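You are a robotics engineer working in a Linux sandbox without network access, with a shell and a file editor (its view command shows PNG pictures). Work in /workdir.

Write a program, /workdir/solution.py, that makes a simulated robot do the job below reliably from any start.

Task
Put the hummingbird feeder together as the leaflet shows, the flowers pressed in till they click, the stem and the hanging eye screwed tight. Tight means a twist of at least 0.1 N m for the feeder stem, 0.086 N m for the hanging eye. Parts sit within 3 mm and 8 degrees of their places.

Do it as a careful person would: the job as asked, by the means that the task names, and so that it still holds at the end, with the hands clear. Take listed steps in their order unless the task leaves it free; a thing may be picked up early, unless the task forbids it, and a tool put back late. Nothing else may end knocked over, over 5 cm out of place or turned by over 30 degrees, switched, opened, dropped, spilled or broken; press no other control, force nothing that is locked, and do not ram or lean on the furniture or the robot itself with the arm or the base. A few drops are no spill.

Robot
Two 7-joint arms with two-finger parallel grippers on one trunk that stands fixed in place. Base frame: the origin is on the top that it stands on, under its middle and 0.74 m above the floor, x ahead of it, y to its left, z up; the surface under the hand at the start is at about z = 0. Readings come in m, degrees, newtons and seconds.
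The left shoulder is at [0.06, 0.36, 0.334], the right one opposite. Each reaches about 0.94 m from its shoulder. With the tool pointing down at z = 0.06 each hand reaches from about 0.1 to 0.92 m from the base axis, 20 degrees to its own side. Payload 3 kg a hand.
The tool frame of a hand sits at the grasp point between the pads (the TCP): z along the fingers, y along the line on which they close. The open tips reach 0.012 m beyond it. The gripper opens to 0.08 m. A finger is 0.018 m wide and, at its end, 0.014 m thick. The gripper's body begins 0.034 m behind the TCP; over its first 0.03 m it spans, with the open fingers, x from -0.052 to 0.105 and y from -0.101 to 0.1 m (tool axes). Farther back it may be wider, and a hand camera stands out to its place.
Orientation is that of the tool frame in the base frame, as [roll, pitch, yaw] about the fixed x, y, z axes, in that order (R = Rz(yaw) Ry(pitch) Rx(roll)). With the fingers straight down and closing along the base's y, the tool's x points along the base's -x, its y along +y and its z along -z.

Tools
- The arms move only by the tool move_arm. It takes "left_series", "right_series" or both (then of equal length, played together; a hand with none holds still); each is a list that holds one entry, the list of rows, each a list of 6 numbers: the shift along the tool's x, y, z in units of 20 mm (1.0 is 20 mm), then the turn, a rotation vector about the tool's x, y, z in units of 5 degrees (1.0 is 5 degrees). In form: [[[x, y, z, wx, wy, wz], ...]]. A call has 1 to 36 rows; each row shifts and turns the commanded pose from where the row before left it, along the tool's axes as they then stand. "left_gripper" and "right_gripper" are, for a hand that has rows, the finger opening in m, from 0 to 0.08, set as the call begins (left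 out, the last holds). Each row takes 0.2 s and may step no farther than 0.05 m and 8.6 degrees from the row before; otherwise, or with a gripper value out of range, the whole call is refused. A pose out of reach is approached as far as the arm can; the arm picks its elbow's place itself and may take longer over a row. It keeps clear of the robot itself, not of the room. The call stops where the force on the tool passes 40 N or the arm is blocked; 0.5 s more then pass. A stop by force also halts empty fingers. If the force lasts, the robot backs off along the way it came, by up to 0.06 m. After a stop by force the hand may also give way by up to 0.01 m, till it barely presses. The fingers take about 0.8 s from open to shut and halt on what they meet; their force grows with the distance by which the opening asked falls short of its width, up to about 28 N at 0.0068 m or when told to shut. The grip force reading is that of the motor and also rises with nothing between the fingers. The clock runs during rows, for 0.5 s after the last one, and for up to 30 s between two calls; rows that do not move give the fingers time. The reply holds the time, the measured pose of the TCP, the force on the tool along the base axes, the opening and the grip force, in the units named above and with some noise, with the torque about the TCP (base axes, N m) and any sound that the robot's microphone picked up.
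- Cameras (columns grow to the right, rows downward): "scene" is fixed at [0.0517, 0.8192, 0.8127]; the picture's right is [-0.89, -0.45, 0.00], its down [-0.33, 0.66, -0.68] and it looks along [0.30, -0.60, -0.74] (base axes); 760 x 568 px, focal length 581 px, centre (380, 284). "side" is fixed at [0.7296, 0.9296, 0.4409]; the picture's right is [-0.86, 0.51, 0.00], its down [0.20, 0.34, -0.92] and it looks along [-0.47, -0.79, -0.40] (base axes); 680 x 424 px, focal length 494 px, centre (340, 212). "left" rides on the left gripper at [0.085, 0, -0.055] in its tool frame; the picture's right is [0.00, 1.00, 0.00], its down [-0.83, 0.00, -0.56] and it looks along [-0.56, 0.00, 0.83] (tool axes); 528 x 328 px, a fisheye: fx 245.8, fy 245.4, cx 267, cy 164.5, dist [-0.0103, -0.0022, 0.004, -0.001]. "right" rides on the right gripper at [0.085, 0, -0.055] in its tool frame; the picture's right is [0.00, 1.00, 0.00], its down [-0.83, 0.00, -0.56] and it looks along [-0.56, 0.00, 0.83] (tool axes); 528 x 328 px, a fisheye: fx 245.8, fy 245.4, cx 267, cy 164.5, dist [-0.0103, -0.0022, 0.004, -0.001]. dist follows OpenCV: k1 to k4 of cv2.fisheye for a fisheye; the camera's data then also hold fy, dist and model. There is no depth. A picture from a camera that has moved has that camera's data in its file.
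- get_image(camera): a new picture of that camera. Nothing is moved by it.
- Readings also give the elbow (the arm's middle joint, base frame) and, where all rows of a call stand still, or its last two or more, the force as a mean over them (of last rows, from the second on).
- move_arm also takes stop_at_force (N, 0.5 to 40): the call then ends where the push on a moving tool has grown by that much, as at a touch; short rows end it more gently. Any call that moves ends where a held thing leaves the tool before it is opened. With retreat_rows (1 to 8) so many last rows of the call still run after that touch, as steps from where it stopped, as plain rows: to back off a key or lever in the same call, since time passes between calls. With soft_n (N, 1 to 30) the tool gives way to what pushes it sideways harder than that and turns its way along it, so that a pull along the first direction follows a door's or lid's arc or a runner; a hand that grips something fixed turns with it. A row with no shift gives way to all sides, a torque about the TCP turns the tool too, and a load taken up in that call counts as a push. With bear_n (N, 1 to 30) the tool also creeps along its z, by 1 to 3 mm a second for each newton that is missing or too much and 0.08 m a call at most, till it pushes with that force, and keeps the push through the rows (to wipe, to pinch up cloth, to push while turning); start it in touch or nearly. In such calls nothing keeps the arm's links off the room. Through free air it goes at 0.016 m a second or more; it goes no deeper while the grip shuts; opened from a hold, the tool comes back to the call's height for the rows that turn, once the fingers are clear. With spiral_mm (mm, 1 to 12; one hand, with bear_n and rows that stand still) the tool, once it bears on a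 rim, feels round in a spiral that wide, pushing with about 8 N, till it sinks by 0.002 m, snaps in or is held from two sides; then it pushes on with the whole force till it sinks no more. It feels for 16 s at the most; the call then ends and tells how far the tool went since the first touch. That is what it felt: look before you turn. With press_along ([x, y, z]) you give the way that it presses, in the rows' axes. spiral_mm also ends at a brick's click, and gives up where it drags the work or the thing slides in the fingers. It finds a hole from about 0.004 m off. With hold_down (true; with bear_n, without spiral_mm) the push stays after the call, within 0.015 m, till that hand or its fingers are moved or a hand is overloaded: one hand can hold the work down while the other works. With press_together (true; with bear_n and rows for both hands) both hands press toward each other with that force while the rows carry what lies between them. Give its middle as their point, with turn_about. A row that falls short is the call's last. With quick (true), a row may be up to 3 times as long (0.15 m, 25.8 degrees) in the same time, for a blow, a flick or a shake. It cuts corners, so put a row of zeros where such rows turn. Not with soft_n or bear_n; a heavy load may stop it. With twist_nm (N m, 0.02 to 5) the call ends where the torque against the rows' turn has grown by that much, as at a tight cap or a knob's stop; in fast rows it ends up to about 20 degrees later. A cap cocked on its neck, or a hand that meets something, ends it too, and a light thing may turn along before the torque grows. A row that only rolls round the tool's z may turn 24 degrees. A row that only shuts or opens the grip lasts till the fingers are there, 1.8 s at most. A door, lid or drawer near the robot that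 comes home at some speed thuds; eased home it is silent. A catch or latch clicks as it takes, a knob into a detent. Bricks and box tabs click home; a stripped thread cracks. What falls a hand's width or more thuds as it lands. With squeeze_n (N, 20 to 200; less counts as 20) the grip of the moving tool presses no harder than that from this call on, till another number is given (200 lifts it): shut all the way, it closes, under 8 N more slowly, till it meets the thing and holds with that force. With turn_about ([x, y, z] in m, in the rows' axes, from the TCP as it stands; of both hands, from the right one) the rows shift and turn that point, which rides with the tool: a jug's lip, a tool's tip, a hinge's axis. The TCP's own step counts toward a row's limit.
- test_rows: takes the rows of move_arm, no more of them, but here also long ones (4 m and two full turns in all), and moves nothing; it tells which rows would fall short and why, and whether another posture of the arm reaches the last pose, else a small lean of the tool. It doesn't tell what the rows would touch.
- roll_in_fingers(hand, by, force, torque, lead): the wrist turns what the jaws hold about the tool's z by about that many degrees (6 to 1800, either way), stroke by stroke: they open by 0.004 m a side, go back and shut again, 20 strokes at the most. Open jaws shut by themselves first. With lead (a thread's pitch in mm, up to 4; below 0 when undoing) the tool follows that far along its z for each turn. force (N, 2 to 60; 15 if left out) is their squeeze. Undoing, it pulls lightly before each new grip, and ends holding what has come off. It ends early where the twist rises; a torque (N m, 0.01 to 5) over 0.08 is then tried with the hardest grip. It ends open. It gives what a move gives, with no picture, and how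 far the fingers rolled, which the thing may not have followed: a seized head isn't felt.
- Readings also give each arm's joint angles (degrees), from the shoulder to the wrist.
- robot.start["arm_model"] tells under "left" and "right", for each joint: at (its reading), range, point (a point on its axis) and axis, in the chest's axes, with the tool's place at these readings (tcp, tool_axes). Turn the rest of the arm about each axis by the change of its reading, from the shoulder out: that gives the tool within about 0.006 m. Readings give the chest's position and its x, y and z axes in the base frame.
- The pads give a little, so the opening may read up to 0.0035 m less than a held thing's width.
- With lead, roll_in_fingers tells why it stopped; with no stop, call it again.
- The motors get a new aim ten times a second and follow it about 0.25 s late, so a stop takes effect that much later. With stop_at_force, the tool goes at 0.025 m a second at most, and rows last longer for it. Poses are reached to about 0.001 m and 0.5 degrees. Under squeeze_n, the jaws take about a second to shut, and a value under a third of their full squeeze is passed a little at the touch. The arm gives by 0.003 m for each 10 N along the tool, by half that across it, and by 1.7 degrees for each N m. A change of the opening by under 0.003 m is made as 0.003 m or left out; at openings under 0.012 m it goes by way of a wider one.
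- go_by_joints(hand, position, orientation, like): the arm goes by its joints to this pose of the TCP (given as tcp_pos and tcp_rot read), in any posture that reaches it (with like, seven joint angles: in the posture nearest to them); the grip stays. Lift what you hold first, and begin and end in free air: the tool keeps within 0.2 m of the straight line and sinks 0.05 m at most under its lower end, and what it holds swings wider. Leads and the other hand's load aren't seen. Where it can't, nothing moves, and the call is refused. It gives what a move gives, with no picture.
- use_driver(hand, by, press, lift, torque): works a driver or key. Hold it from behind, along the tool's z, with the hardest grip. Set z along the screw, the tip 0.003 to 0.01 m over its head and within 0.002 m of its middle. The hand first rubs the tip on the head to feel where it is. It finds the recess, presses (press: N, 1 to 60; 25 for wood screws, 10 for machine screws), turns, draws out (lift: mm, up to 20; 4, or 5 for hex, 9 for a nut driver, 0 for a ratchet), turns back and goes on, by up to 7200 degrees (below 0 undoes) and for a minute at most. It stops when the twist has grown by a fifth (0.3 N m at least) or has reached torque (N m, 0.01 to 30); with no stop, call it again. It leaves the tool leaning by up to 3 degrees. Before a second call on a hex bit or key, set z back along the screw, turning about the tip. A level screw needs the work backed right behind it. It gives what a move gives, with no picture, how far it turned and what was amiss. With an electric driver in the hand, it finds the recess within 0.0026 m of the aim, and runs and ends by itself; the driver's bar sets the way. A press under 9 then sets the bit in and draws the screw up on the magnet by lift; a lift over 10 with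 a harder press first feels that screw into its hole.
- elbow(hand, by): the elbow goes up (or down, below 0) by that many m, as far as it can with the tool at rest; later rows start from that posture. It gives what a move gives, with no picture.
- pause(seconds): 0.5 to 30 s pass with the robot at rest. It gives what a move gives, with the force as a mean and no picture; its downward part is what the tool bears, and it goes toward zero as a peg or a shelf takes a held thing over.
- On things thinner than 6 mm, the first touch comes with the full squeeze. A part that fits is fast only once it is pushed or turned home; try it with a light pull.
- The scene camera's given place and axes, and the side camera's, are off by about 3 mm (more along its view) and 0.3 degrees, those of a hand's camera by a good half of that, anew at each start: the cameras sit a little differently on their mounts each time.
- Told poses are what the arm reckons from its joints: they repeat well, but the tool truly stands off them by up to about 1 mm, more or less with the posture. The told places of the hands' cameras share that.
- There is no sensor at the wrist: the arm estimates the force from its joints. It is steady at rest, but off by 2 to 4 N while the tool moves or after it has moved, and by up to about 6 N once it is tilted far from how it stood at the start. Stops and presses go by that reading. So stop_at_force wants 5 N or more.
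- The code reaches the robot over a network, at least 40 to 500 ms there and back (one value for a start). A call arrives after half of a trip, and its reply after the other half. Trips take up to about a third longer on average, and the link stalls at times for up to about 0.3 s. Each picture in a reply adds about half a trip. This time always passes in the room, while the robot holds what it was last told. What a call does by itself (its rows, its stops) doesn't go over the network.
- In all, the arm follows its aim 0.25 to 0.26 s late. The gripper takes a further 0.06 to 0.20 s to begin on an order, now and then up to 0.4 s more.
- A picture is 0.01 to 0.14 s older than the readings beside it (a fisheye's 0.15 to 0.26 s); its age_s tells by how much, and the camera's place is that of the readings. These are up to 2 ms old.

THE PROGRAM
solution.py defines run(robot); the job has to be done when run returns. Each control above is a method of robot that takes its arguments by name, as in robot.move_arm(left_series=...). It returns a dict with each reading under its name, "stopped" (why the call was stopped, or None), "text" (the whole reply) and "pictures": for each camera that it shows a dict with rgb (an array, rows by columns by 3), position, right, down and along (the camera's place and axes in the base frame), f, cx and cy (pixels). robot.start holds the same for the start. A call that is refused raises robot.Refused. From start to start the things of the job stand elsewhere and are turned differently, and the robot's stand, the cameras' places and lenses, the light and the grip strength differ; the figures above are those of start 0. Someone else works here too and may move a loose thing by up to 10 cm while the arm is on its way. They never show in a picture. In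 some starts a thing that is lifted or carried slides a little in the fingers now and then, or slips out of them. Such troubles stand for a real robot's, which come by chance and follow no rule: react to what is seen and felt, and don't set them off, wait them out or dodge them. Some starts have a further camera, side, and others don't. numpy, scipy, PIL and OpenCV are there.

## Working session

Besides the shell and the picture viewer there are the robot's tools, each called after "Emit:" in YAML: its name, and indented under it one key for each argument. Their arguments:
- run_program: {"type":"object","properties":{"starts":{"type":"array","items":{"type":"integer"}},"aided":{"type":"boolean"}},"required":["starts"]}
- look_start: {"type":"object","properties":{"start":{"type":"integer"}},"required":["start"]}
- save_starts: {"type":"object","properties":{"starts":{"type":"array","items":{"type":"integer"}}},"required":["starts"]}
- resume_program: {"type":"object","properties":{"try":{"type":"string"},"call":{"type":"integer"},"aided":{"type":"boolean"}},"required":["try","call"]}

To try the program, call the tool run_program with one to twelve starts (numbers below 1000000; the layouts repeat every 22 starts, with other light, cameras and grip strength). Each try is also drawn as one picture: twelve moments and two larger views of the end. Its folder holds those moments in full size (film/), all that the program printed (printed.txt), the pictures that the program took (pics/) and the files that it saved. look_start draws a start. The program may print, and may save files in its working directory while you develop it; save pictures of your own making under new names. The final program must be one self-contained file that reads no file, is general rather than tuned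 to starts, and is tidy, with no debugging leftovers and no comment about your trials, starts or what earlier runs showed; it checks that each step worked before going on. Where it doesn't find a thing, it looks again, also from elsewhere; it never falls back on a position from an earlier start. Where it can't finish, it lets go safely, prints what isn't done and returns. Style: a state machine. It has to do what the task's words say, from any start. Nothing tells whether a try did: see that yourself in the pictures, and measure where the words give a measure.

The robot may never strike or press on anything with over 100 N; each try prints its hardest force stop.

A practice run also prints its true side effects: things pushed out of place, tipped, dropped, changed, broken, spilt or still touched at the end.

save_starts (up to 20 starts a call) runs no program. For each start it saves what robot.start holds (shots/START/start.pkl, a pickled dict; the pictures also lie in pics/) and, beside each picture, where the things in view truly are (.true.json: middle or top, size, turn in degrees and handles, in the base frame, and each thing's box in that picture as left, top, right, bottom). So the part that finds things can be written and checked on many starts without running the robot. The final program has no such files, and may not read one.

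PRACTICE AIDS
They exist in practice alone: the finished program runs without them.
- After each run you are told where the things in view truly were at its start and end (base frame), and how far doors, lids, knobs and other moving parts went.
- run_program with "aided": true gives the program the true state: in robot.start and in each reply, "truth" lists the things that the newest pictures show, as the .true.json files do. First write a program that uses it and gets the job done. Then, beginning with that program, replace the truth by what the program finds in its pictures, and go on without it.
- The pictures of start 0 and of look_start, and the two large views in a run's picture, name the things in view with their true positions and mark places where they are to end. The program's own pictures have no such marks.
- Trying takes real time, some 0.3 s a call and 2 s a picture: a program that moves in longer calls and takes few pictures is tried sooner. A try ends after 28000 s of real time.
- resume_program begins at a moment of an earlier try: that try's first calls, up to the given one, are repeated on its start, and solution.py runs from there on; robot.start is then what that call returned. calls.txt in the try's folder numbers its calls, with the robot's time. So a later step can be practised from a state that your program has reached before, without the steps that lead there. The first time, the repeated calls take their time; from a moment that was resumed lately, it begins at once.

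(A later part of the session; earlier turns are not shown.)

```bash
cd /workdir; cat src/n_choose.py src/i_world.py
```

```text
# --------------------------------------------------------------------------------------------
# Choosing grips, seats and meeting places
# --------------------------------------------------------------------------------------------

STANDOFF = 0.07
HOVER = 0.04
WITHDRAW = 0.045
MEETING_POINTS = [(0.44, 0.0, 0.33), (0.5, 0.0, 0.39)]


class Plan:
    """A hand, the posture in which it starts, its opening, and what else a move needs."""

    def __init__(self, hand, reach, cost, opening, **more):
        self.hand, self.reach, self.cost, self.opening = hand, reach, cost, opening
        self.__dict__.update(more)


def openings(width):
    """The openings with which to come at something this wide, and their costs."""
    return [(round(min(width + 2 * slack * MM, WIDE_OPEN), 4), cost)
            for slack, cost in ((8, 0.0), (4.5, 0.15), (2.5, 0.45))]


def way_in(T):
    return np.array([T @ shift(z=-back) for back in (0, 0.012, 0.03)])


def own_gap(part, poses, opening):
    return shape_gap(carried(poses, hand_skin(round(opening, 4))), [(part.shape, np.eye(4))]).min()


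@lru_cache(maxsize=None)
def is_sound(part, grip):
    """Whether the fingers get to this grip and shut without meeting the part elsewhere."""
    return (own_gap(part, way_in(grip.T), openings(grip.width)[-1][0]) > 0
            and own_gap(part, grip.T, grip.width + 1.2 * MM) > 0)


def pinches(thing):
    """Grips from all sides above that catch whatever of the part comes between the pads."""
    shape, found = thing.part.shape, []
    cloud = apply(thing.T, shape.cloud)
    cores = [shape.middle] + [max(shape.solids, key=lambda solid: solid.volume).middle]
    leans = [(0, 0), (-22, 0), (22, 0), (-40, 0), (0, -14), (0, 14), (-25, -14), (-25, 14)]
    for core, yaw, (pitch, roll) in product(cores, range(0, 360, 15), leans):
        T = pose(apply(thing.T, core)) @ turn(2, yaw) @ turn(1, pitch) @ turn(0, roll) @ DOWN
        tips = apply(T, [(x, y, 0.012) for x in (-0.009, 0.009) for y in (-0.032, 0.032)])
        T = T @ shift(z=min(0, (tips[:, 2].min() - cloud[:, 2].min() - 2 * MM) / -T[2, 2]))
        local = apply(inv(T), cloud)
        local = local[(np.abs(local[:, 0]) < 9.5 * MM) & (local[:, 2] < 12 * MM)]
        if len(local) < 30:
            continue
        low, high = local[:, 1].min(), local[:, 1].max()
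        a, b = (local[np.abs(local[:, 1] - y) < 0.5 * MM].mean(axis=0) for y in (low, high))
        skew = angle(b - a, (0, 1, 0))
        if skew < 35 and max(a[2], b[2]) < 10 * MM and high - low < 0.06:
            found.append(Grip(inv(thing.T) @ T @ shift(y=(low + high) / 2), round(high - low, 3),
                              0.02 * skew + 30 * max(abs(a[0]), abs(b[0])), False, 3 * MM))
    return found


def make_room(space, thing, grip):
    """The grip as it can be taken where the thing lies, as (added cost, grip, opening), or None."""
    last, narrowest = grip.backed(grip.spare), openings(grip.width)[-1][0]
    if space.hand_gap([thing.T @ last.T], narrowest)[0] < 0 or not is_sound(thing.part, grip):
        return None
    variants = [(grip.backed(by), opening, cost) for opening, cost in openings(grip.width)
                for by in np.linspace(0, grip.spare, 4)]
    for variant, opening, cost in sorted(variants, key=lambda v: v[0].cost + v[2]):
        gap = space.hand_gap(way_in(thing.T @ variant.T), opening).min()
        if gap > 1.0 * MM:
            return variant.cost - grip.cost + cost + 80 * max(0.004 - gap, 0), variant, opening
    return None


def ranked_grips(thing, candidates):
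    """The grips from above as (cost, cost of the best posture, hand, grip), the handiest first."""
    found = []
    for grip in candidates:
        T = thing.T @ grip.T
        if T[2, 2] < -0.3 and apply(T, PALM.corners)[:, 2].min() > 0:
            cost = grip.cost + 0.3 * (angle(T[:3, 2], -UP) / 45) ** 2
            found += [(cost, posture_cost(postures(hand, T, step=10)).min(initial=np.inf), hand, grip)
                      for hand in HANDS]
    return sorted((option for option in found if option[1] < np.inf),
                  key=lambda option: option[0] + 2 * option[1])


def lifted(T):
    return moved(T, UP * 0.07)


def plan_fetch(rig, step, thing):
    """The best way to take the thing: to seat it at once, or else to hand it over, or else to
    lay it down in the open. The plan's onward tells which."""
    spaces = {hand: rig.own_space(hand, [thing]) for hand in HANDS}
    ways = [(plan_seat, lambda: [grip for grip in thing.part.grips if grip.fitting], 6)]
    if thing.T[2, 2] < 0.5 or not thing.small:
        ways.append((plan_meeting, lambda: thing.part.grips, 2))
    if thing.small:
        ways.append((plan_laying, lambda: thing.part.grips + pinches(thing), 4))
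    best = None
    for number, (onward, candidates, enough) in enumerate(ways):
        tried = 0
        for cost, posture, hand, grip in ranked_grips(thing, candidates()):
            cost += 3 * number
            if tried > (enough if best and best.cost < 6 + 3 * number else 30) or (
                    best and cost + 2 * posture + 0.8 > best.cost):
                break
            room = make_room(spaces[hand], thing, grip)
            if room is None:
                continue
            cost, grip, opening = cost + room[0], *room[1:]
            T = thing.T @ grip.T
            reach = rig.reach(spaces[hand], T @ shift(z=-STANDOFF), [T, lifted(T)])
            if reach is None or (best and cost + reach.cost + 0.5 > best.cost):
                continue
            tried += 1
            then = onward(rig, step, hand, Load(thing, inv(grip.T), grip.width))
            if then and (best is None or cost + reach.cost + then.cost < best.cost):
                best = Plan(hand, reach, cost + reach.cost + then.cost, opening, grip=grip,
                            onward=onward)
        if best and best.cost < 6 + 3 * number:
            break
    return best


def release_pose(rig, step, seat, load, space):
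    """How far above its seat the part has to be let go, and with which opening; None if the
    hand finds no room there."""
    for slide in np.arange(0, step.part.slide + MM, 3 * MM):
        T = moved(seat @ inv(load.T), UP * slide)
        for opening, cost in openings(load.width)[1:]:
            gap = space.hand_gap(way_in(T), opening).min()
            if gap > 0.3 * MM and space.hand_gap([T], round(load.width, 4))[0] > 0.3 * MM:
                return slide, opening, cost + 25 * slide + 40 * max(0.004 - gap, 0)
    return None


def plan_seat(rig, step, hand, load):
    """The best free place and spin at which this hand can seat its load."""
    world, space = rig.world, rig.own_space(hand, [load.thing])
    base = world.base(step)
    places = [place @ spin for place in world.free_places(step) for spin in step.spins]
    natural = turn(2, heading(base[:2, 3] - sided(hand, pose(SHOULDER))[:2, 3])) @ DOWN
    places.sort(key=lambda place: gap_between(base @ place @ inv(load.T), natural)[1])
    best, tried = None, 0
    for place in places[::max(1, len(places) // 24)]:
        release = release_pose(rig, step, base @ place, load, space)
        if release is None:
            continue
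        slide, opening, cost = release
        T = base @ place @ inv(load.T)
        end = moved(T, UP * slide)
        reach = rig.reach(space, moved(T, UP * (step.depth + HOVER)),
                          [end, end @ shift(z=-WITHDRAW)], load.width, load.body())
        if reach:
            tried += 1
            if best is None or cost + reach.cost < best.cost:
                best = Plan(hand, reach, cost + reach.cost, opening, place=place, slide=slide)
            if tried > 3:
                break
    return best


def second_grips(load):
    """The fitting grips that another hand can take on a held part, as (cost, grip, opening)."""
    part, found = load.thing.part, []
    first = inv(load.T)
    loose = round(load.width + 9 * MM, 4)
    holder = hand_shapes(first, load.width) + [
        body for T in way_in(first) for body in hand_shapes(T, loose)]
    for grip in sorted(part.grips, key=lambda grip: grip.cost):
        if grip.fitting and angle(grip.T[:3, 2], first[:3, 2]) > 60 and grip.cost < 0.2:
            grip, opening = grip.backed(1 * MM), openings(grip.width)[1][0]
            gap = shape_gap(carried(way_in(grip.T), hand_skin(opening)), holder).min()
            if gap > 1.0 * MM and shape_gap(carried(grip.T, PALM_BALLS), holder) > -0.01:
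                found.append((grip.cost + 100 * max(0.004 - gap, 0), grip, opening))
    return sorted(found, key=lambda option: option[0])


def plan_meeting(rig, step, giver, load):
    """Where both hands meet, and how the other one takes the part so that it can seat it."""
    taker, best, tried = OTHER[giver], None, 0
    spaces = {hand: rig.own_space(hand, [load.thing]) for hand in HANDS}
    across = np.array([0.0, 1.0 if giver == "right" else -1.0, 0.0])
    for cost, grip, opening in second_grips(load)[:12]:
        seat = plan_seat(rig, step, taker, Load(load.thing, inv(grip.T), grip.width))
        if seat is None:
            continue
        first, second = inv(load.T)[:3, 2], grip.T[:3, 2]
        pair = frame(grip.T[:3, 3], first - second, first + second + 1e-3 * grip.T[:3, 0])
        for point, swing in product(MEETING_POINTS, range(0, 360, 45)):
            if abs(wrap(swing - 45)) > 45 and angle(first, second) < 140:
                continue
            part_pose = frame(point, across, turn(1, -swing)[:3, :3] @ -UP) @ inv(pair)
            give, take = part_pose @ inv(load.T), part_pose @ grip.T
            giving = rig.reach(spaces[giver], give, [give @ shift(z=-STANDOFF)], load.width,
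                               load.body(), least=0.015)
            if giving is None or (best and cost + seat.cost + giving.cost > best.cost):
                continue
            space = rig.space(taker, [load.thing], giving.joints, load.width)
            taking = rig.reach(space, take @ shift(z=-STANDOFF), [take], opening)
            total = taking and cost + seat.cost + giving.cost + taking.cost
            if taking and (best is None or total < best.cost):
                best = Plan(taker, taking, total, opening, grip=grip, giving=giving)
        tried += 1
        if best and tried > 1:
            break
    return best


def plan_laying(rig, step, hand, load):
    """A place in the open where this hand can lay its load down."""
    world, space, shape = rig.world, rig.own_space(hand, [load.thing]), load.thing.part.shape
    xy = np.mgrid[0.2:0.56:0.03, world.ends[0] + 0.12:world.ends[1] - 0.12:0.03].reshape(2, -1).T
    room = np.full(len(xy), 0.07)
    for body, T in FIXTURES + space.obstacles:
        for z, needed in ((0.01, shape.radius), (0.07, 0.08)):
            points = np.column_stack([xy, np.full(len(xy), z)])
            room = np.minimum(room, body.distance(apply(inv(T), points)) - needed)
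    shoulder = sided(hand, pose(SHOULDER))[:2, 3]
    costs = (30 * (0.07 - room) + 4 * np.abs(np.linalg.norm(xy - shoulder, axis=1) - 0.45)
             + np.linalg.norm(xy - load.thing.centre[:2], axis=1))
    as_taken = load.thing.T @ inv(load.T)
    for index, attitude in product(np.argsort(costs)[:8], (as_taken, DOWN)):
        if room[index] < 5 * MM:
            continue
        for spin in (0, 90, -90, 180):
            T = turn(2, heading(xy[index] - shoulder) + spin - heading(-attitude[:3, 0])) @ attitude
            T = moved(T, np.append(xy[index] - apply(T @ load.T, shape.middle)[:2], 0))
            opening = openings(load.width)[1][0]
            lowest = min(apply(T @ load.T, shape.corners)[:, 2].min(),
                         apply(T, hand_skin(opening)[:, :3])[:, 2].min() - 2 * MM)
            T = moved(T, UP * (1.5 * MM - lowest))
            reach = space.hand_gap(way_in(T), opening).min() > 0 and rig.reach(
                space, lifted(T), [T, T @ shift(z=-WITHDRAW)], load.width, load.body())
            if reach and reach.cost < 3:
                return Plan(hand, reach, reach.cost, opening, T=T)
    return None


# --------------------------------------------------------------------------------------------
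# What is known about the table
# --------------------------------------------------------------------------------------------

SMALL_PARTS = {"red": ((PERCHES,), 30 * MM), "brass": ((FLOWERS, EYES), 21 * MM),
               "teal": ((BEADS,), 18 * MM), "green": ((MOATS,), 34 * MM)}
LUMP = Shape("dark", [lathe([(30, -12), (30, 28)], 10)], spacing=20)
UNSEEN = Shape("dark", [box((130, 800), (-1000, 1000), (0, 160)), Solid(
    [(x, y, z) for y in (-1000, 1000) for x, z in ((520, 0), (640, 270), (800, 270), (800, 0))])],
    spacing=300)
NEXT_TABLE = Shape("dark", [box((-300, 900), (0, 600), (0, 250))], spacing=300)


class Thing:
    """A part at a pose, or, unless posed, just a patch of colour that may be one of some kinds."""

    def __init__(self, kinds, T, posed=True):
        self.kinds, self.T, self.posed = kinds, T, posed

    @property
    def part(self):
        return self.kinds[0]

    @property
    def centre(self):
        return apply(self.T, self.part.shape.middle) if self.posed else self.T[:3, 3]

    @property
    def small(self):
        return self.part not in (COVERS, GUARDS, STEMS)

    def body(self):
        return self.part.shape if self.posed else LUMP, self.T


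class World:
    """The poses of the leaflet, the block and the basin, the loose parts and the seated ones."""

    def __init__(self):
        self.leaflet = self.block = self.basin = None
        self.ends = None
        self.loose, self.seated = [], []

    @property
    def wall(self):
        return 0.76 if self.leaflet is None else self.leaflet[0, 3] + LEAFLET_DEPTH * MM + 0.01

    def count(self, part):
        return sum(thing.part is part for thing in self.seated)

    def base(self, step):
        """The pose of what the part of this step goes on."""
        return next(T for shape, T in self.feeder() if shape is step.base)

    def feeder(self):
        return [(BASIN, self.basin)] + [thing.body() for thing in self.seated]

    def free_places(self, step):
        taken = [thing.T[:3, 3] for thing in self.seated if thing.part is step.part]
        return [place for place in step.places if all(
            np.linalg.norm(apply(self.base(step), place[:3, 3]) - p) > 0.02 for p in taken)]

    def known(self, without=()):
        """The (shape, pose) of everything whose pose is known."""
        fixed = [(LEAFLET, self.leaflet), (BLOCK, self.block), (BASIN, self.basin)]
        return [(shape, T) for shape, T in fixed if T is not None and shape not in without] + [
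            thing.body() for thing in self.seated + self.loose
            if thing.posed and thing not in without]

    def obstacles(self, without=()):
        found = self.known(without) + [thing.body() for thing in self.loose
                                       if not thing.posed and thing not in without]
        if self.ends is None:
            return found + [(UNSEEN, np.eye(4))]
        return found + [(NEXT_TABLE, shift(y=self.ends[0] - 0.7)),
                        (NEXT_TABLE, shift(y=self.ends[1] + 0.1))]

    def ground(self, xy):
        """The height of what a loose part lies on at these places."""
        points = np.concatenate([xy, np.full(np.shape(xy)[:-1] + (1,), 0.01)], axis=-1)
        z = np.zeros(points.shape[:-1])
        if self.block is not None:
            z[BLOCK.distance(apply(inv(self.block), points)) < 0] = BLOCK_TOP * MM
        if self.count(COVERS):
            z[np.linalg.norm(xy - self.basin[:2, 3], axis=-1) < 0.076] = (
                BASIN_RIM + COVER_PLATE) * MM
        return z

    def move_feeder(self, D):
        self.basin = D @ self.basin
        for thing in self.seated:
            thing.T = D @ thing.T

    def chart(self, views, colour=None, without=(), **region):
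        """A chart of the robot's own table, without the leaflet and the known things of a colour."""
        hidden = [(shape, T) for shape, T in self.known(without)
                  if shape.colour == colour or shape is LEAFLET]
        chart = Chart(views, hidden, **region)
        chart.valid = (chart.xy[..., 1] > self.ends[0]) & (chart.xy[..., 1] < self.ends[1])
        for shape, T in hidden:
            if shape in (LEAFLET, BLOCK, COVER):
                chart.valid &= ~chart.covered(shape, T, T[2, 3] + 2 * MM, 8 * MM)
        return chart

    def survey(self, views, wanted):
        """Finds everything anew in views of the whole table. Of the large parts, only the wanted
        ones are looked for."""
        self.loose, self.leaflet, self.block = [], None, None
        self.ends = table_ends(Chart(views))
        chart = self.chart(views)
        self.leaflet, self.block = (fit.T if fit else None
                                    for fit in (find_leaflet(chart), find_block(chart)))
        chart = self.chart(views)
        self.locate_feeder(chart)
        if COVERS in wanted:
            self.add(COVERS, find_cover(chart, 0))
        if GUARDS in wanted:
            self.add(GUARDS, find_guard(self.chart(views, "red"), self.known()))
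        if STEMS in wanted:
            self.add(STEMS, find_standing_stem(
                chart, lambda xy: 6 * MM * (self.ground(xy) > 0), self.known()))
        self.restock(views)

    def add(self, part, fit):
        if fit:
            self.loose.append(Thing((part,), fit.T))

    def locate_feeder(self, chart):
        if self.count(COVERS):
            cover = find_cover(chart, BASIN_RIM * MM)
            fit = cover and fit_basin(chart, cover.T[:2, 3], [(COVER, cover.T)])
        else:
            fit = find_basin(chart)
        if not fit:
            raise Setback("the basin is not to be seen")
        if self.basin is None:
            self.basin = fit.T
        else:
            T = min((fit.T @ Q for Q in QUARTERS), key=lambda T: gap_between(T, self.basin)[1])
            self.move_feeder(T @ inv(self.basin))

    def restock(self, views, middle=None, radius=0.13):
        """Lists the patches of colour that no known thing explains, all over the table or round
        a point, and strikes off the small things that are plainly gone."""
        region = {} if middle is None else dict(low=middle[:2] - radius - 0.04,
                                                high=middle[:2] + radius + 0.04)

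        def within(point):
            return middle is None or np.linalg.norm((point - middle)[:2]) < radius

        for colour, (kinds, size) in SMALL_PARTS.items():
            small = [thing for thing in self.loose if thing.part in kinds and within(thing.centre)]
            chart = self.chart(views, colour, small, **region)
            z = self.ground(chart.xy) + 0.012
            image = chart.map(colour, z, 3)
            for thing in small:
                if chart.area(image, thing.centre, 0.7 * size) < 25 and all(
                        view.seen(thing.centre[None], self.known([thing]))[0] for view in views):
                    self.loose.remove(thing)
            listed = [thing for thing in self.loose if thing.part in kinds]
            for spot in filter(within, chart.spots(image, z, size)):
                if all(np.linalg.norm((thing.centre - spot)[:2]) > size for thing in listed):
                    self.loose.append(Thing(kinds, pose(spot), posed=False))
                    continue
                thing = min(listed, key=lambda thing: np.linalg.norm((thing.centre - spot)[:2]))
                if not thing.posed:
                    thing.T = pose(spot)

    def identify(self, thing, views):
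        """Finds out what the thing is and how it lies; tells whether the views show that well."""
        blockers = self.known([thing])
        ground = float(self.ground(thing.centre[:2]))
        fits = [find_pose(part, thing.centre, views, blockers, ground) for part in thing.kinds]
        fit, part = max(zip(fits, thing.kinds), key=lambda pair: pair[0].score * pair[0].support)
        if fit.support < 0.4 or fit.purities.mean() < 0.3:
            return False
        thing.kinds, thing.T, thing.posed = (part,), self.rested(part, fit.T), True
        return True

    def rested(self, part, T):
        """The pose, made level and set on the ground if it is nearly so."""
        about = pose(part.shape.middle)
        if part is BEADS and T[2, 2] < 0:
            T = T @ about @ FLIP @ inv(about)
        if angle(T[:3, 2], UP * np.sign(T[2, 2])) < 5 and part not in (PERCHES, STEMS):
            T = frame(apply(T, part.shape.middle), UP * np.sign(T[2, 2]), T[:3, 1]) @ inv(about)
        corners = apply(T, part.shape.corners)
        lowest = corners[np.argmin(corners[:, 2])]
        drop = lowest[2] - self.ground(lowest[:2])
        return moved(T, -UP * drop) if abs(drop) < 3 * MM else T
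```

```bash
cd /workdir; cat src/e_room.py src/f_plan.py; cat tmp/z_dev.py tmp/x4.py
```

```text
# --------------------------------------------------------------------------------------------
# The room: what stands where, and how much space the robot has
# --------------------------------------------------------------------------------------------

WIDE_OPEN = 0.08
HORIZON = 0.05

FOOT = Shape("pale", [Solid([(x, s * y, z) for s in (-1, 1) for x, y, z in (
    (72, 30, 0), (50, 62, 0), (0, 85, 0), (-110, 97, 0), (-155, 70, 0), (-155, 70, 15),
    (-110, 97, 15), (-110, 60, 85), (72, 25, 60), (40, 60, 60), (0, 75, 60), (55, 22, 142),
    (22, 55, 142), (-22, 55, 142), (-55, 22, 142))])], spacing=50)
MAST = Shape("dark", [lathe([(52, 0), (52, 48)], 12), box((-90, 55), (-35, 35), (48, 105)),
                      Solid(np.concatenate([circle(20, 100, 8), circle(20, 900, 8, (-148, 0))]))],
             spacing=50)
FIXTURES = [(MAST, np.eye(4)), *((FOOT, shift(SHOULDER[0], y)) for y in (-0.36, 0.36))]

# Balls (x, y, z, radius in mm) that cover each link of the right arm, in the link's frame.
LINK_BALLS = [
    [(0, 0, -170, 60), (0, 0, -120, 62), (0, -30, -55, 62), (0, -70, 0, 62), (0, -20, 0, 62)],
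    [(0, 0, 30, 62), (0, 0, 70, 62), (0, -60, 30, 60), (0, -120, 0, 62), (0, -170, 0, 62)],
    [(0, 0, -100, 62), (20, 10, -50, 58), (82, 60, 0, 56), (82, 20, 0, 56)],
    [(0, 0, 20, 56), (0, 0, 60, 56), (-45, 30, 30, 56), (-82, 60, 0, 58), (-82, 100, 0, 60)],
    [(0, 0, -220, 60), (0, 50, -180, 50), (0, 80, -140, 36), (0, 85, -105, 36), (0, 88, -65, 38),
     (0, 72, 0, 58), (0, 45, 0, 58)],
    [(0, 0, 0, 52), (45, 0, 0, 50), (88, 30, 0, 52), (88, -10, 0, 50)],
    [(0, 0, 70, 50), (0, 58, 82, 32), (0, -58, 82, 32)]]
BALL_LINK = np.repeat(np.arange(7), [len(balls) for balls in LINK_BALLS])
ARM_BALLS = {"right": np.concatenate(LINK_BALLS) * MM}
ARM_BALLS["left"] = ARM_BALLS["right"] @ MIRROR

PALM_BODY = Shape("pale", [Solid([(s * x, t * y, z) for s in (-1, 1) for t in (-1, 1) for x, y, z in
                                  ((20, 98, -34), (23, 102, -40), (31, 102, -100))])], spacing=50)
PALM = Shape("pale", [
    *PALM_BODY.solids, box((-54, -25), (-17, 17), (-82, -44)), box((75, 112), (-17, 17), (-85, -47)),
    Solid([(x, y, z) for y in (-8, 8) for x, z in ((28, -98), (28, -80), (80, -78), (80, -60))]),
    lathe([(45, -150), (45, -100)], 12)], spacing=9)
PALM_BALLS = np.array([*((0, y, -54, 28) for y in range(-80, 81, 20)),
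                       *((0, y, -78, 36) for y in range(-72, 73, 24)),
                       (-38, 0, -63, 28), (93, 0, -66, 30), (52, 0, -80, 17)]) * MM
FINGER = Shape("dark", [
    box((-9, 9), (0, 14), (-7, 12)),
    Solid([(x, y, z) for x in (-10, 10) for y, z in ((3, -7), (16, -7), (3, -34), (27, -34))])],
    spacing=3.5)
FINGER_SHADOW = Shape("dark", [Solid([(x, y, z) for x in (-11, 12) for y, z in (
    (-0.3, -36), (-0.3, 12.5), (15, 12.5), (29, -36))])], spacing=50)
FINGER_BALLS = np.array([(0, 7, 2, 14), (0, 13, -20, 18)]) * MM


def finger_poses(opening):
    return [turn(2, a) @ shift(y=opening / 2) for a in (0, 180)]


def hand_shapes(T, opening):
    return [(PALM, T), *((FINGER, T @ F) for F in finger_poses(opening))]


def as_balls(points, radius):
    return np.column_stack([points, np.full(len(points), radius)])


def carried(T, balls):
    """The balls where this pose, or each of a stack of poses, puts them."""
    centres = apply(T, balls[:, :3])
    return np.concatenate([centres, np.broadcast_to(balls[:, 3:], centres.shape[:-1] + (1,))], -1)


@lru_cache
def hand_skin(opening):
    """Points all over the hand; those of the palm carry a margin."""
    return np.concatenate([as_balls(PALM.cloud, 3 * MM),
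                           *(as_balls(apply(F, FINGER.cloud), 0) for F in finger_poses(opening))])


def robot_balls(hand, joints, opening, load=None):
    """The balls of the arm, and those of the hand with its load (shape, pose in the tool)."""
    frames = link_frames(hand, joints)
    arm = [carried(frames[..., link, :, :], ARM_BALLS[hand][BALL_LINK == link])
           for link in range(7)]
    balls = [PALM_BALLS, *(carried(F, FINGER_BALLS) for F in finger_poses(opening))]
    if load:
        balls.append(as_balls(apply(load[1], thinned(load[0].cloud, 0.02)), 8 * MM))
    return np.concatenate(arm, axis=-2), carried(frames[..., 7, :, :], np.concatenate(balls))


def ball_gap(a, b):
    """The least gap between two sets of balls."""
    square_sum = (np.sum(a[..., :3] ** 2, axis=-1)[..., :, None]
                  + np.sum(b[..., :3] ** 2, axis=-1)[..., None, :])
    apart = np.sqrt(np.maximum(square_sum - 2 * a[..., :3] @ np.swapaxes(b[..., :3], -1, -2), 0))
    return (apart - a[..., :, None, 3] - b[..., None, :, 3]).min(axis=(-1, -2))


def shape_gap(balls, obstacles):
    """The least gap between the balls and any of the (shape, pose) pairs, up to the horizon."""
    centres, radii = balls[..., :3].reshape(-1, 3), balls[..., 3].reshape(-1)
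    gap = np.full(len(radii), HORIZON)
    low, high = centres.min(axis=0), centres.max(axis=0)
    reach = HORIZON + radii.max()
    for shape, T in obstacles:
        corners = apply(T, shape.corners)
        start, end = corners.min(axis=0) - reach, corners.max(axis=0) + reach
        if (start < high).all() and (end > low).all():
            near = np.flatnonzero(((centres > start) & (centres < end)).all(axis=1))
            if len(near):
                gap[near] = np.minimum(
                    gap[near], shape.distance(apply(inv(T), centres[near])) - radii[near])
    return gap.reshape(balls.shape[:-1]).min(axis=-1)


class Space:
    """The obstacles that one arm has to keep clear of."""

    def __init__(self, hand, obstacles, wall, other_arm, other_hand):
        self.hand, self.obstacles, self.wall = hand, list(obstacles), wall
        self.other_arm, self.other_hand = other_arm, list(other_hand)

    def room_gap(self, balls, more=()):
        level = np.minimum(balls[..., 2], self.wall - balls[..., 0]) - balls[..., 3]
        return np.minimum(level.min(axis=-1),
                          shape_gap(balls, FIXTURES + self.obstacles + self.other_hand + list(more)))

    def hand_gap(self, poses, opening, more=()):
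        """The space round the hand itself, to about a millimetre."""
        return self.room_gap(carried(np.asarray(poses), hand_skin(opening)), more)

    def arm_gap(self, joints, opening, load=None, whole=True):
        """The space round the arm, roughly; unless whole, the hand may come close to things."""
        arm, hand = robot_balls(self.hand, joints, opening, load)
        moving, wrist = arm[..., BALL_LINK >= 2, :], arm[..., BALL_LINK >= 5, :]
        both = np.concatenate([moving, hand], axis=-2)
        return np.min([self.room_gap(both) if whole else self.room_gap(moving) - 0.01,
                       ball_gap(both, self.other_arm) - 0.01,
                       ball_gap(hand, arm[..., BALL_LINK <= 4, :]),
                       ball_gap(wrist, arm[..., BALL_LINK <= 1, :])], axis=0)

    def crowding(self, joints):
        """A cost for postures that bring the arm near the other one."""
        arm, hand = robot_balls(self.hand, joints, WIDE_OPEN)
        return 12 * np.maximum(0.12 - ball_gap(np.concatenate([arm, hand], axis=-2),
                                               self.other_arm), 0)


# --------------------------------------------------------------------------------------------
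# Postures and ways
# --------------------------------------------------------------------------------------------

TRAVEL_GAP = 0.02


def between(A, B, step=0.02, turn_step=8.0):
    """The poses along the straight way from A to B, without A."""
    distance, degrees = gap_between(A, B)
    count = int(max(distance / step, degrees / turn_step)) + 1
    return [blend(A, B, k / count) for k in range(1, count + 1)]


def posture_cost(joints):
    """Low for postures that are far from the joints' limits and from a flip of the wrist."""
    return (0.002 * np.maximum(25 - joint_margin(joints), 0) ** 2
            + 0.003 * np.maximum(20 - joints[..., 5], 0) ** 2
            + 0.006 * np.abs(joints[..., 2]) + 0.003 * np.abs(joints[..., 4])
            + 0.02 * np.maximum(np.abs(joints[..., 4]) - 100, 0)
            + 0.01 * np.maximum(np.abs(joints[..., 0]) - 90, 0))


class Reach:
    """The posture in which the arm starts on a straight way, and what it costs."""

    def __init__(self, joints, cost):
        self.joints, self.cost = joints, cost


def find_reach(space, now, start, ends, opening, load=None, extra_cost=None, least=0.004):
    """A posture at the start pose, in free air, from which the tool can go straight through the
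    end poses. None if there is none."""
    options = postures(space.hand, start)
    if not len(options):
        return None
    cost = posture_cost(options) + 0.003 * np.abs(options - now).max(axis=1)
    if extra_cost:
        cost += extra_cost(options)
    order = np.argsort(cost)[:60]
    options, cost = options[order], cost[order]
    gap = space.arm_gap(options, opening, load)
    crowding = space.crowding(np.linspace(options, (options + now) / 2, 3)).max(axis=0)
    cost += np.where(gap > least, 20 * np.maximum(0.03 - gap, 0) + crowding, np.inf)
    poses = [T for A, B in zip([start] + ends, ends) for T in between(A, B, 0.03, 15)]
    for _ in range(4):
        best = np.argmin(cost)
        if np.isinf(cost[best]):
            break
        if not poses:
            return Reach(options[best], cost[best])
        track = follow(space.hand, options[best], poses)
        if track is not None and space.arm_gap(track, opening, whole=False).min() > 0.004:
            return Reach(options[best], cost[best] + posture_cost(track).max())
        cost[np.abs(options - options[best]).max(axis=1) < 15] = np.inf
    return None


def find_route(space, start, goal, opening, load=None, refused=()):
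    """Postures that lead from start to goal in free air, the goal last, without the legs that
    the robot has refused. None if there are none."""
    hand, random = space.hand, np.random.default_rng(0)
    ends = np.array([start, goal])
    end_gaps = space.arm_gap(ends, opening, load)

    def free(a, b):
        count = int(np.abs(b - a).max() / 2.5) + 2
        steps = np.linspace(a, b, count)
        near = np.abs(steps[:, None] - ends).max(axis=2)
        needed = np.minimum(TRAVEL_GAP, (end_gaps - 0.003 + 0.001 * near).min(axis=1))
        return not is_refused(a, b) and all(
            (space.arm_gap(steps[k::4], opening, load) > needed[k::4]).all()
            for k in (2, 0, 1, 3) if k < count)

    def is_refused(a, b):
        return any(np.abs(leg - pair).max() < 15 for leg in refused for pair in ([a, b], [b, a]))

    def raised(joints):
        T = tool_pose(hand, joints)
        track = follow(hand, joints, [moved(T, UP * z) for z in np.arange(0.03, 0.31, 0.03)])
        return [] if track is None else [q for q in track[2::3] if elbow_is_up(q)]

    if free(start, goal):
        return [goal]
    trees = [[[end]] + [[end, q] for q in raised(end) if free(end, q)] for end in ends]
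    pairs = sorted(((a, b) for a in trees[0] for b in trees[1]), key=lambda p: len(p[0] + p[1]))
    way = next((a + b[::-1] for a, b in pairs if free(a[-1], b[-1])), None)
    for attempt in range(300):
        if way:
            break
        side = attempt % 2
        aim = np.clip((start + goal) / 2 + random.normal(0, 25 + attempt / 6, 7),
                      JOINT_RANGE[:, 0] + 10, JOINT_RANGE[:, 1] - 10)
        branch = min(trees[side], key=lambda path: np.linalg.norm(path[-1] - aim))
        aim = branch[-1] + (aim - branch[-1]) * min(1, 40 / np.abs(aim - branch[-1]).max())
        if elbow_is_up(aim) and aim[5] > 0 and free(branch[-1], aim):
            trees[side].append(branch + [aim])
            other = min(trees[1 - side], key=lambda path: np.linalg.norm(path[-1] - aim))
            if free(aim, other[-1]):
                way = (branch + [aim] + other[::-1])[::1 - 2 * side]
    if not way:
        return None
    route, at = [], 0
    while at < len(way) - 1:
        at = next((k for k in range(len(way) - 1, at + 1, -1) if free(way[at], way[k])), at + 1)
        route.append(way[at])
    return route


def short_legs(hand, start, goal):
    """Cuts a move of the joints into legs on which the tool strays little from a straight line."""
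    points = tool_pose(hand, np.linspace(start, goal, 11))[:, :3, 3]
    stray = np.linalg.norm(points - np.linspace(points[0], points[-1], 11), axis=1).max()
    if stray < 0.12 and min(points[0, 2], points[-1, 2]) - points[:, 2].min() < 0.03:
        return [goal]
    middle = (start + goal) / 2
    return short_legs(hand, start, middle) + short_legs(hand, middle, goal)


def viewing_pose(point, distance, yaw, slant):
    """The tool pose whose camera sees the point from that far, on a line that leans from the
    vertical by slant and runs along yaw. The tool stays nearer to upright than that line."""
    off_centre = np.clip(0.5 * (slant - CAMERA_SLANT), -14, 14)
    R = turn(2, yaw) @ turn(1, CAMERA_SLANT + off_centre - slant) @ DOWN
    line = (turn(2, yaw) @ turn(1, -slant))[:3, 2]
    return moved(R, point + distance * line - apply(R, CAMERA_MOUNT[:3, 3]))


def find_view(space, now, point, choices, screens, penalty=None, extra_cost=None):
    """A posture from which the camera sees the point past the screens (shape, pose). The choices
    are (distance, slant, cost); penalty rates the camera's place."""
    options = []
    for distance, slant, cost in choices:
        for yaw in range(0, 360, 20):
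            T = viewing_pose(point, distance, yaw, slant)
            eye = apply(T, CAMERA_MOUNT[:3, 3])
            options.append((cost + (penalty(eye) if penalty else 0), T, eye))
    best = None
    for cost, T, eye in sorted(options, key=lambda option: option[0]):
        if np.isinf(cost) or (best and cost + 0.3 > best.cost):
            break
        sight = as_balls(np.linspace(eye, point, 50), 0.0)
        clear = min(shape_gap(sight, FIXTURES + screens), ball_gap(sight, space.other_arm))
        if clear < 0 or space.room_gap(carried(T, PALM_BALLS)) < TRAVEL_GAP:
            continue
        cost += 60 * max(0.012 - clear, 0)
        reach = find_reach(space, now, T, [], WIDE_OPEN, None, extra_cost, least=0.015)
        if reach and (best is None or reach.cost + cost < best.cost):
            best = Reach(reach.joints, reach.cost + cost)
    return best


# ---- dev harness
import pickle, time, io, base64, zlib, traceback, os
np.set_printoptions(precision=2, suppress=True, linewidth=200)
NAMED = {k: v for k, v in list(globals().items()) if isinstance(v, (Shape, Part))}
for _p in (PERCHES, FLOWERS, COVERS, STEMS, GUARDS, BEADS, MOATS, EYES):
    NAMED.update({f"{_p.name}#{i}": g for i, g in enumerate(_p.grips)})
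NAMED.update({f"step{i}": s for i, s in enumerate(STEPS)}); NAMED.update({f"state{s.name}": s for s in State})
CLASSES = {k: v for k, v in list(globals().items()) if isinstance(v, type) and v.__module__ == Job.__module__}
NAMED.update(CLASSES)
IDS = {id(v): k for k, v in NAMED.items()}
class _P(pickle.Pickler):
    def persistent_id(self, o):
        if DEV.get("robot") is not None and o is DEV["robot"]: return "robot"
        if id(o) in IDS: return IDS[id(o)]
        if isinstance(o, View): return ("view", dict(o.__dict__, rgb=o.rgb.astype(np.uint8), cues={}))
        if isinstance(o, dict) and "pictures" in o and o["pictures"]: return ("dict", {k: v for k, v in o.items() if k != "pictures"})
class _U(pickle.Unpickler):
    def persistent_load(self, k):
        if k == "robot": return DEV.get("robot")
        if isinstance(k, tuple):
            if k[0] == "dict": return k[1]
            v = View.__new__(View); v.__dict__.update(k[1]); v.rgb = v.rgb.astype(np.float32); return v
        return NAMED[k]
def dumps(o): f = io.BytesIO(); _P(f).dump(o); return f.getvalue()
def loads(b): return _U(io.BytesIO(b)).load()
DEV = dict(n=0, t=0, job=None)
def log(*a):
    if DEV.get("robot") is None: return print(*a)
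    with open("log.txt", "a") as f: print(f"[{DEV['n']} {DEV['t']:.0f}s]", *a, file=f)
def keep(tag, o):
    if DEV.get("robot") is None: return
    with open("events.pkl", "ab") as f: pickle.dump((DEV["n"], tag, dumps(o)), f)
_call = Arms.call
def _logged(self, control, **kw):
    try: r = _call(self, control, **kw)
    except Setback as e:
        log("REFUSED", e, kw.get("hand"), self.joints(kw["hand"]) if "hand" in kw else "", np.round(kw.get("like", 0))); raise
    DEV["n"] += 1; DEV["t"] = r.get("t", DEV["t"])
    if r.get("truth"): DEV["truth"] = r["truth"]
    if control != "get_image":
        h = kw.get("hand") or next((x for x in HANDS if x + "_series" in kw), None)
        opts = {k: (round(v, 4) if isinstance(v, float) else v) for k, v in kw.items() if k not in ("hand", "position", "orientation", "like") and "series" not in k}
        extra = {k: v for k, v in r.items() if k not in ("t", "text", "pictures", "truth", "stopped") and "joints allow" not in k and not any(k.endswith(e) for e in ("tcp_pos", "tcp_rot", "ft_force", "wrist_torque", "finger_gap", "gripper_force", "joint angles", "elbow", "mean force")) and not k.startswith("chest")}
        with open("moves.txt", "a") as f:
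            print(DEV["n"], control, h or "", opts, *((np.array(r[h + "_tcp_pos"]) * 1000, "F", np.array(r[h + "_ft_force"]), "M", np.array(r[h + "_wrist_torque"]), "gap %.1f" % (r[h + "_finger_gap"] * 1000), r[h + "_gripper_force"]) if h else ()), (r["stopped"] or "")[:70], extra or "", file=f)
        with open("texts.txt", "a") as f: print(DEV["n"], r.get("text"), file=f)
    return r
Arms.call = _logged
_refine = refine
def refine(fits, views, blockers=(), *a, **k):
    r = _refine(fits, views, blockers, *a, **k)
    job = DEV["job"]
    if job and job.state.name in ("ALIGN", "CHECK", "FETCH", "HAND_OVER", "INSERT", "SCREW", "RELEASE") and fits[0].stiffness[0, 0] != 1 / (8 * MM):
        log("  fit", *(f"| {IDS.get(id(f.shape))} d{f.drift()[:3] * 1000} r{np.degrees(f.drift()[3:])} sup{f.supports} n{f.counts}" for f in fits))
        keep("fit", (fits, views, blockers))
    return r
def _wrap(name):
    inner = getattr(Job, name)
    def method(self):
        keep("state " + name, self); c = time.process_time()
        try:
            nxt = inner(self)
        except Setback as e:
            log(name.upper(), "SETBACK", e); raise
        log(name.upper(), "->", nxt.name, (self.thing.part.name, self.thing.centre.round(3), "tilt %.0f" % angle(self.thing.T[:3, 2], UP)) if name == "inspect" else (self.hand if name == "fetch" else ""), "cpu %.0f" % (time.process_time() - c))
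        return nxt
    setattr(Job, name, method)
def instrument():
    for s in State:
        if hasattr(Job, s.name.lower()): _wrap(s.name.lower())
SNAP = None
def run(robot):
    DEV["robot"] = robot; instrument()
    if SNAP:
        DEV["n"] = SNAP[0]; job = loads(zlib.decompress(base64.b64decode(SNAP[1]))); job.arms.readings.update(robot.start)
    else:
        job = Job(robot)
    DEV["job"] = job
    try:
        job.run()
    except Exception:
        log(traceback.format_exc()); print(traceback.format_exc()[-400:])
    keep("state end", job)
    print("seated", len(job.world.seated), "t %.0f" % DEV["t"], "cpu %.0f" % time.process_time(), job.setbacks)

_play = Arms.play
def _play2(self, hand, poses, opening=None, **o):
    ok = _play(self, hand, poses, opening, **o)
    if ok and DEV.get("robot") is not None:
        D = self.tool(hand) @ inv(poses[-1])
        with open("moves.txt", "a") as f: print("      off aim", (self.tool(hand)[:3, 3] - poses[-1][:3, 3]) * 1000, np.degrees(rotvec(D[:3, :3])), file=f)
    return ok
Arms.play = _play2
def rel(self,goal,tag):
    a,h=self.arms,self.hand
    log(tag,(a.tool(h)[:3,3]-goal[:3,3])*1000,'F',a.force(h),'M',np.array(a.readings[h+'_wrist_torque']),'j7 %.0f'%a.joints(h)[6],'gap %.1f'%(a.opening(h)*1000),(a.reply.get('stopped') or '')[:90],[l for l in a.reply['text'].split('\n') if not l.startswith(('left_','right_','t:','chest','left joints','right joints','stopped'))])
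def insert(self):
    a,h,st=self.arms,self.hand,self.step
    goal=self.seat_pose(self.seating.slide)
    a.line(h,moved(goal,-UP*0.005*(self.seating.slide==0)),stop_at_force=10); rel(self,goal,'lowered')
    if st.part is FLOWERS:
        for n in (10,15,20,25,30):
            a.play(h,[a.aim[h]]*8,bear_n=n); rel(self,goal,'bear %d'%n); a.aim[h]=a.tool(h)
    if st.twist:
        T=a.tool(h); a.aim[h]=T
        a.play(h,[T]*5,bear_n=5); rel(self,goal,'bear'); a.aim[h]=a.tool(h)
        for k in range(3):
            T=a.aim[h]; a.play(h,[T@turn(2,d) for d in (10,20,30)],bear_n=5); rel(self,goal,'turn30'); a.aim[h]=a.tool(h)
        for k in range(4):
            a.call('roll_in_fingers',hand=h,by=360,force=25,torque=0.12,lead=1.0); rel(self,goal,'roll'); a.aim[h]=a.tool(h)
            views=[self.rig.look(h),self.rig.look(OTHER[h])]
            fs=[Fit(st.part.shape,self.world.base(st)@self.seating.place@shift(z=0.003),(3,3,5,5,5,30)),Fit(st.base,self.world.base(st),(3,3,1,.2,.2,10))]
            refine(fs,views,[b for b in self.world.known() if b[0] is not st.base],slack=1.5)
            log('seat error',(inv(fs[1].T@self.seating.place)@fs[0].T)[:3,3]*1000,angle(fs[0].T[:3,2],UP))
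    a.grip(h,self.seating.opening); th=self.load.thing; th.T=self.world.base(st)@self.seating.place; self.rig.load[h]=None
    a.line(h,a.aim[h]@shift(z=-WITHDRAW)); a.line(h,moved(a.aim[h],UP*0.02),opening=0.08)
    views=[self.rig.look(h),self.rig.look(OTHER[h])]
    fs=[Fit(th.part.shape,th.T,(3,3,3,5,5,5)),Fit(st.base,self.world.base(st),ON_TABLE)]
    refine(fs,views,[b for b in self.world.known() if b[0] is not st.base],slack=1.5)
    log('seat error',(inv(fs[1].T@self.seating.place)@fs[0].T)[:3,3]*1000,angle(fs[0].T[:3,2],UP))
    self.world.seated.append(th)
    return State.CHOOSE
Job.insert=insert
Job.finish=lambda self: State.DONE
_init=Job.__init__
def _i(self,robot):
    _init(self,robot)
    x=robot.start['right_tcp_pos']; log(x)
    b=next(t for t in robot.start['truth'] if 'basin' in t['name'])['centre']
    keepers=(1,2) if abs(b[0]-0.34)<0.002 and abs(b[1]-0.201)<0.002 else (1,3,4,5,6,7)
    STEPS[:]=[STEPS[i] for i in keepers]
Job.__init__=_i
```

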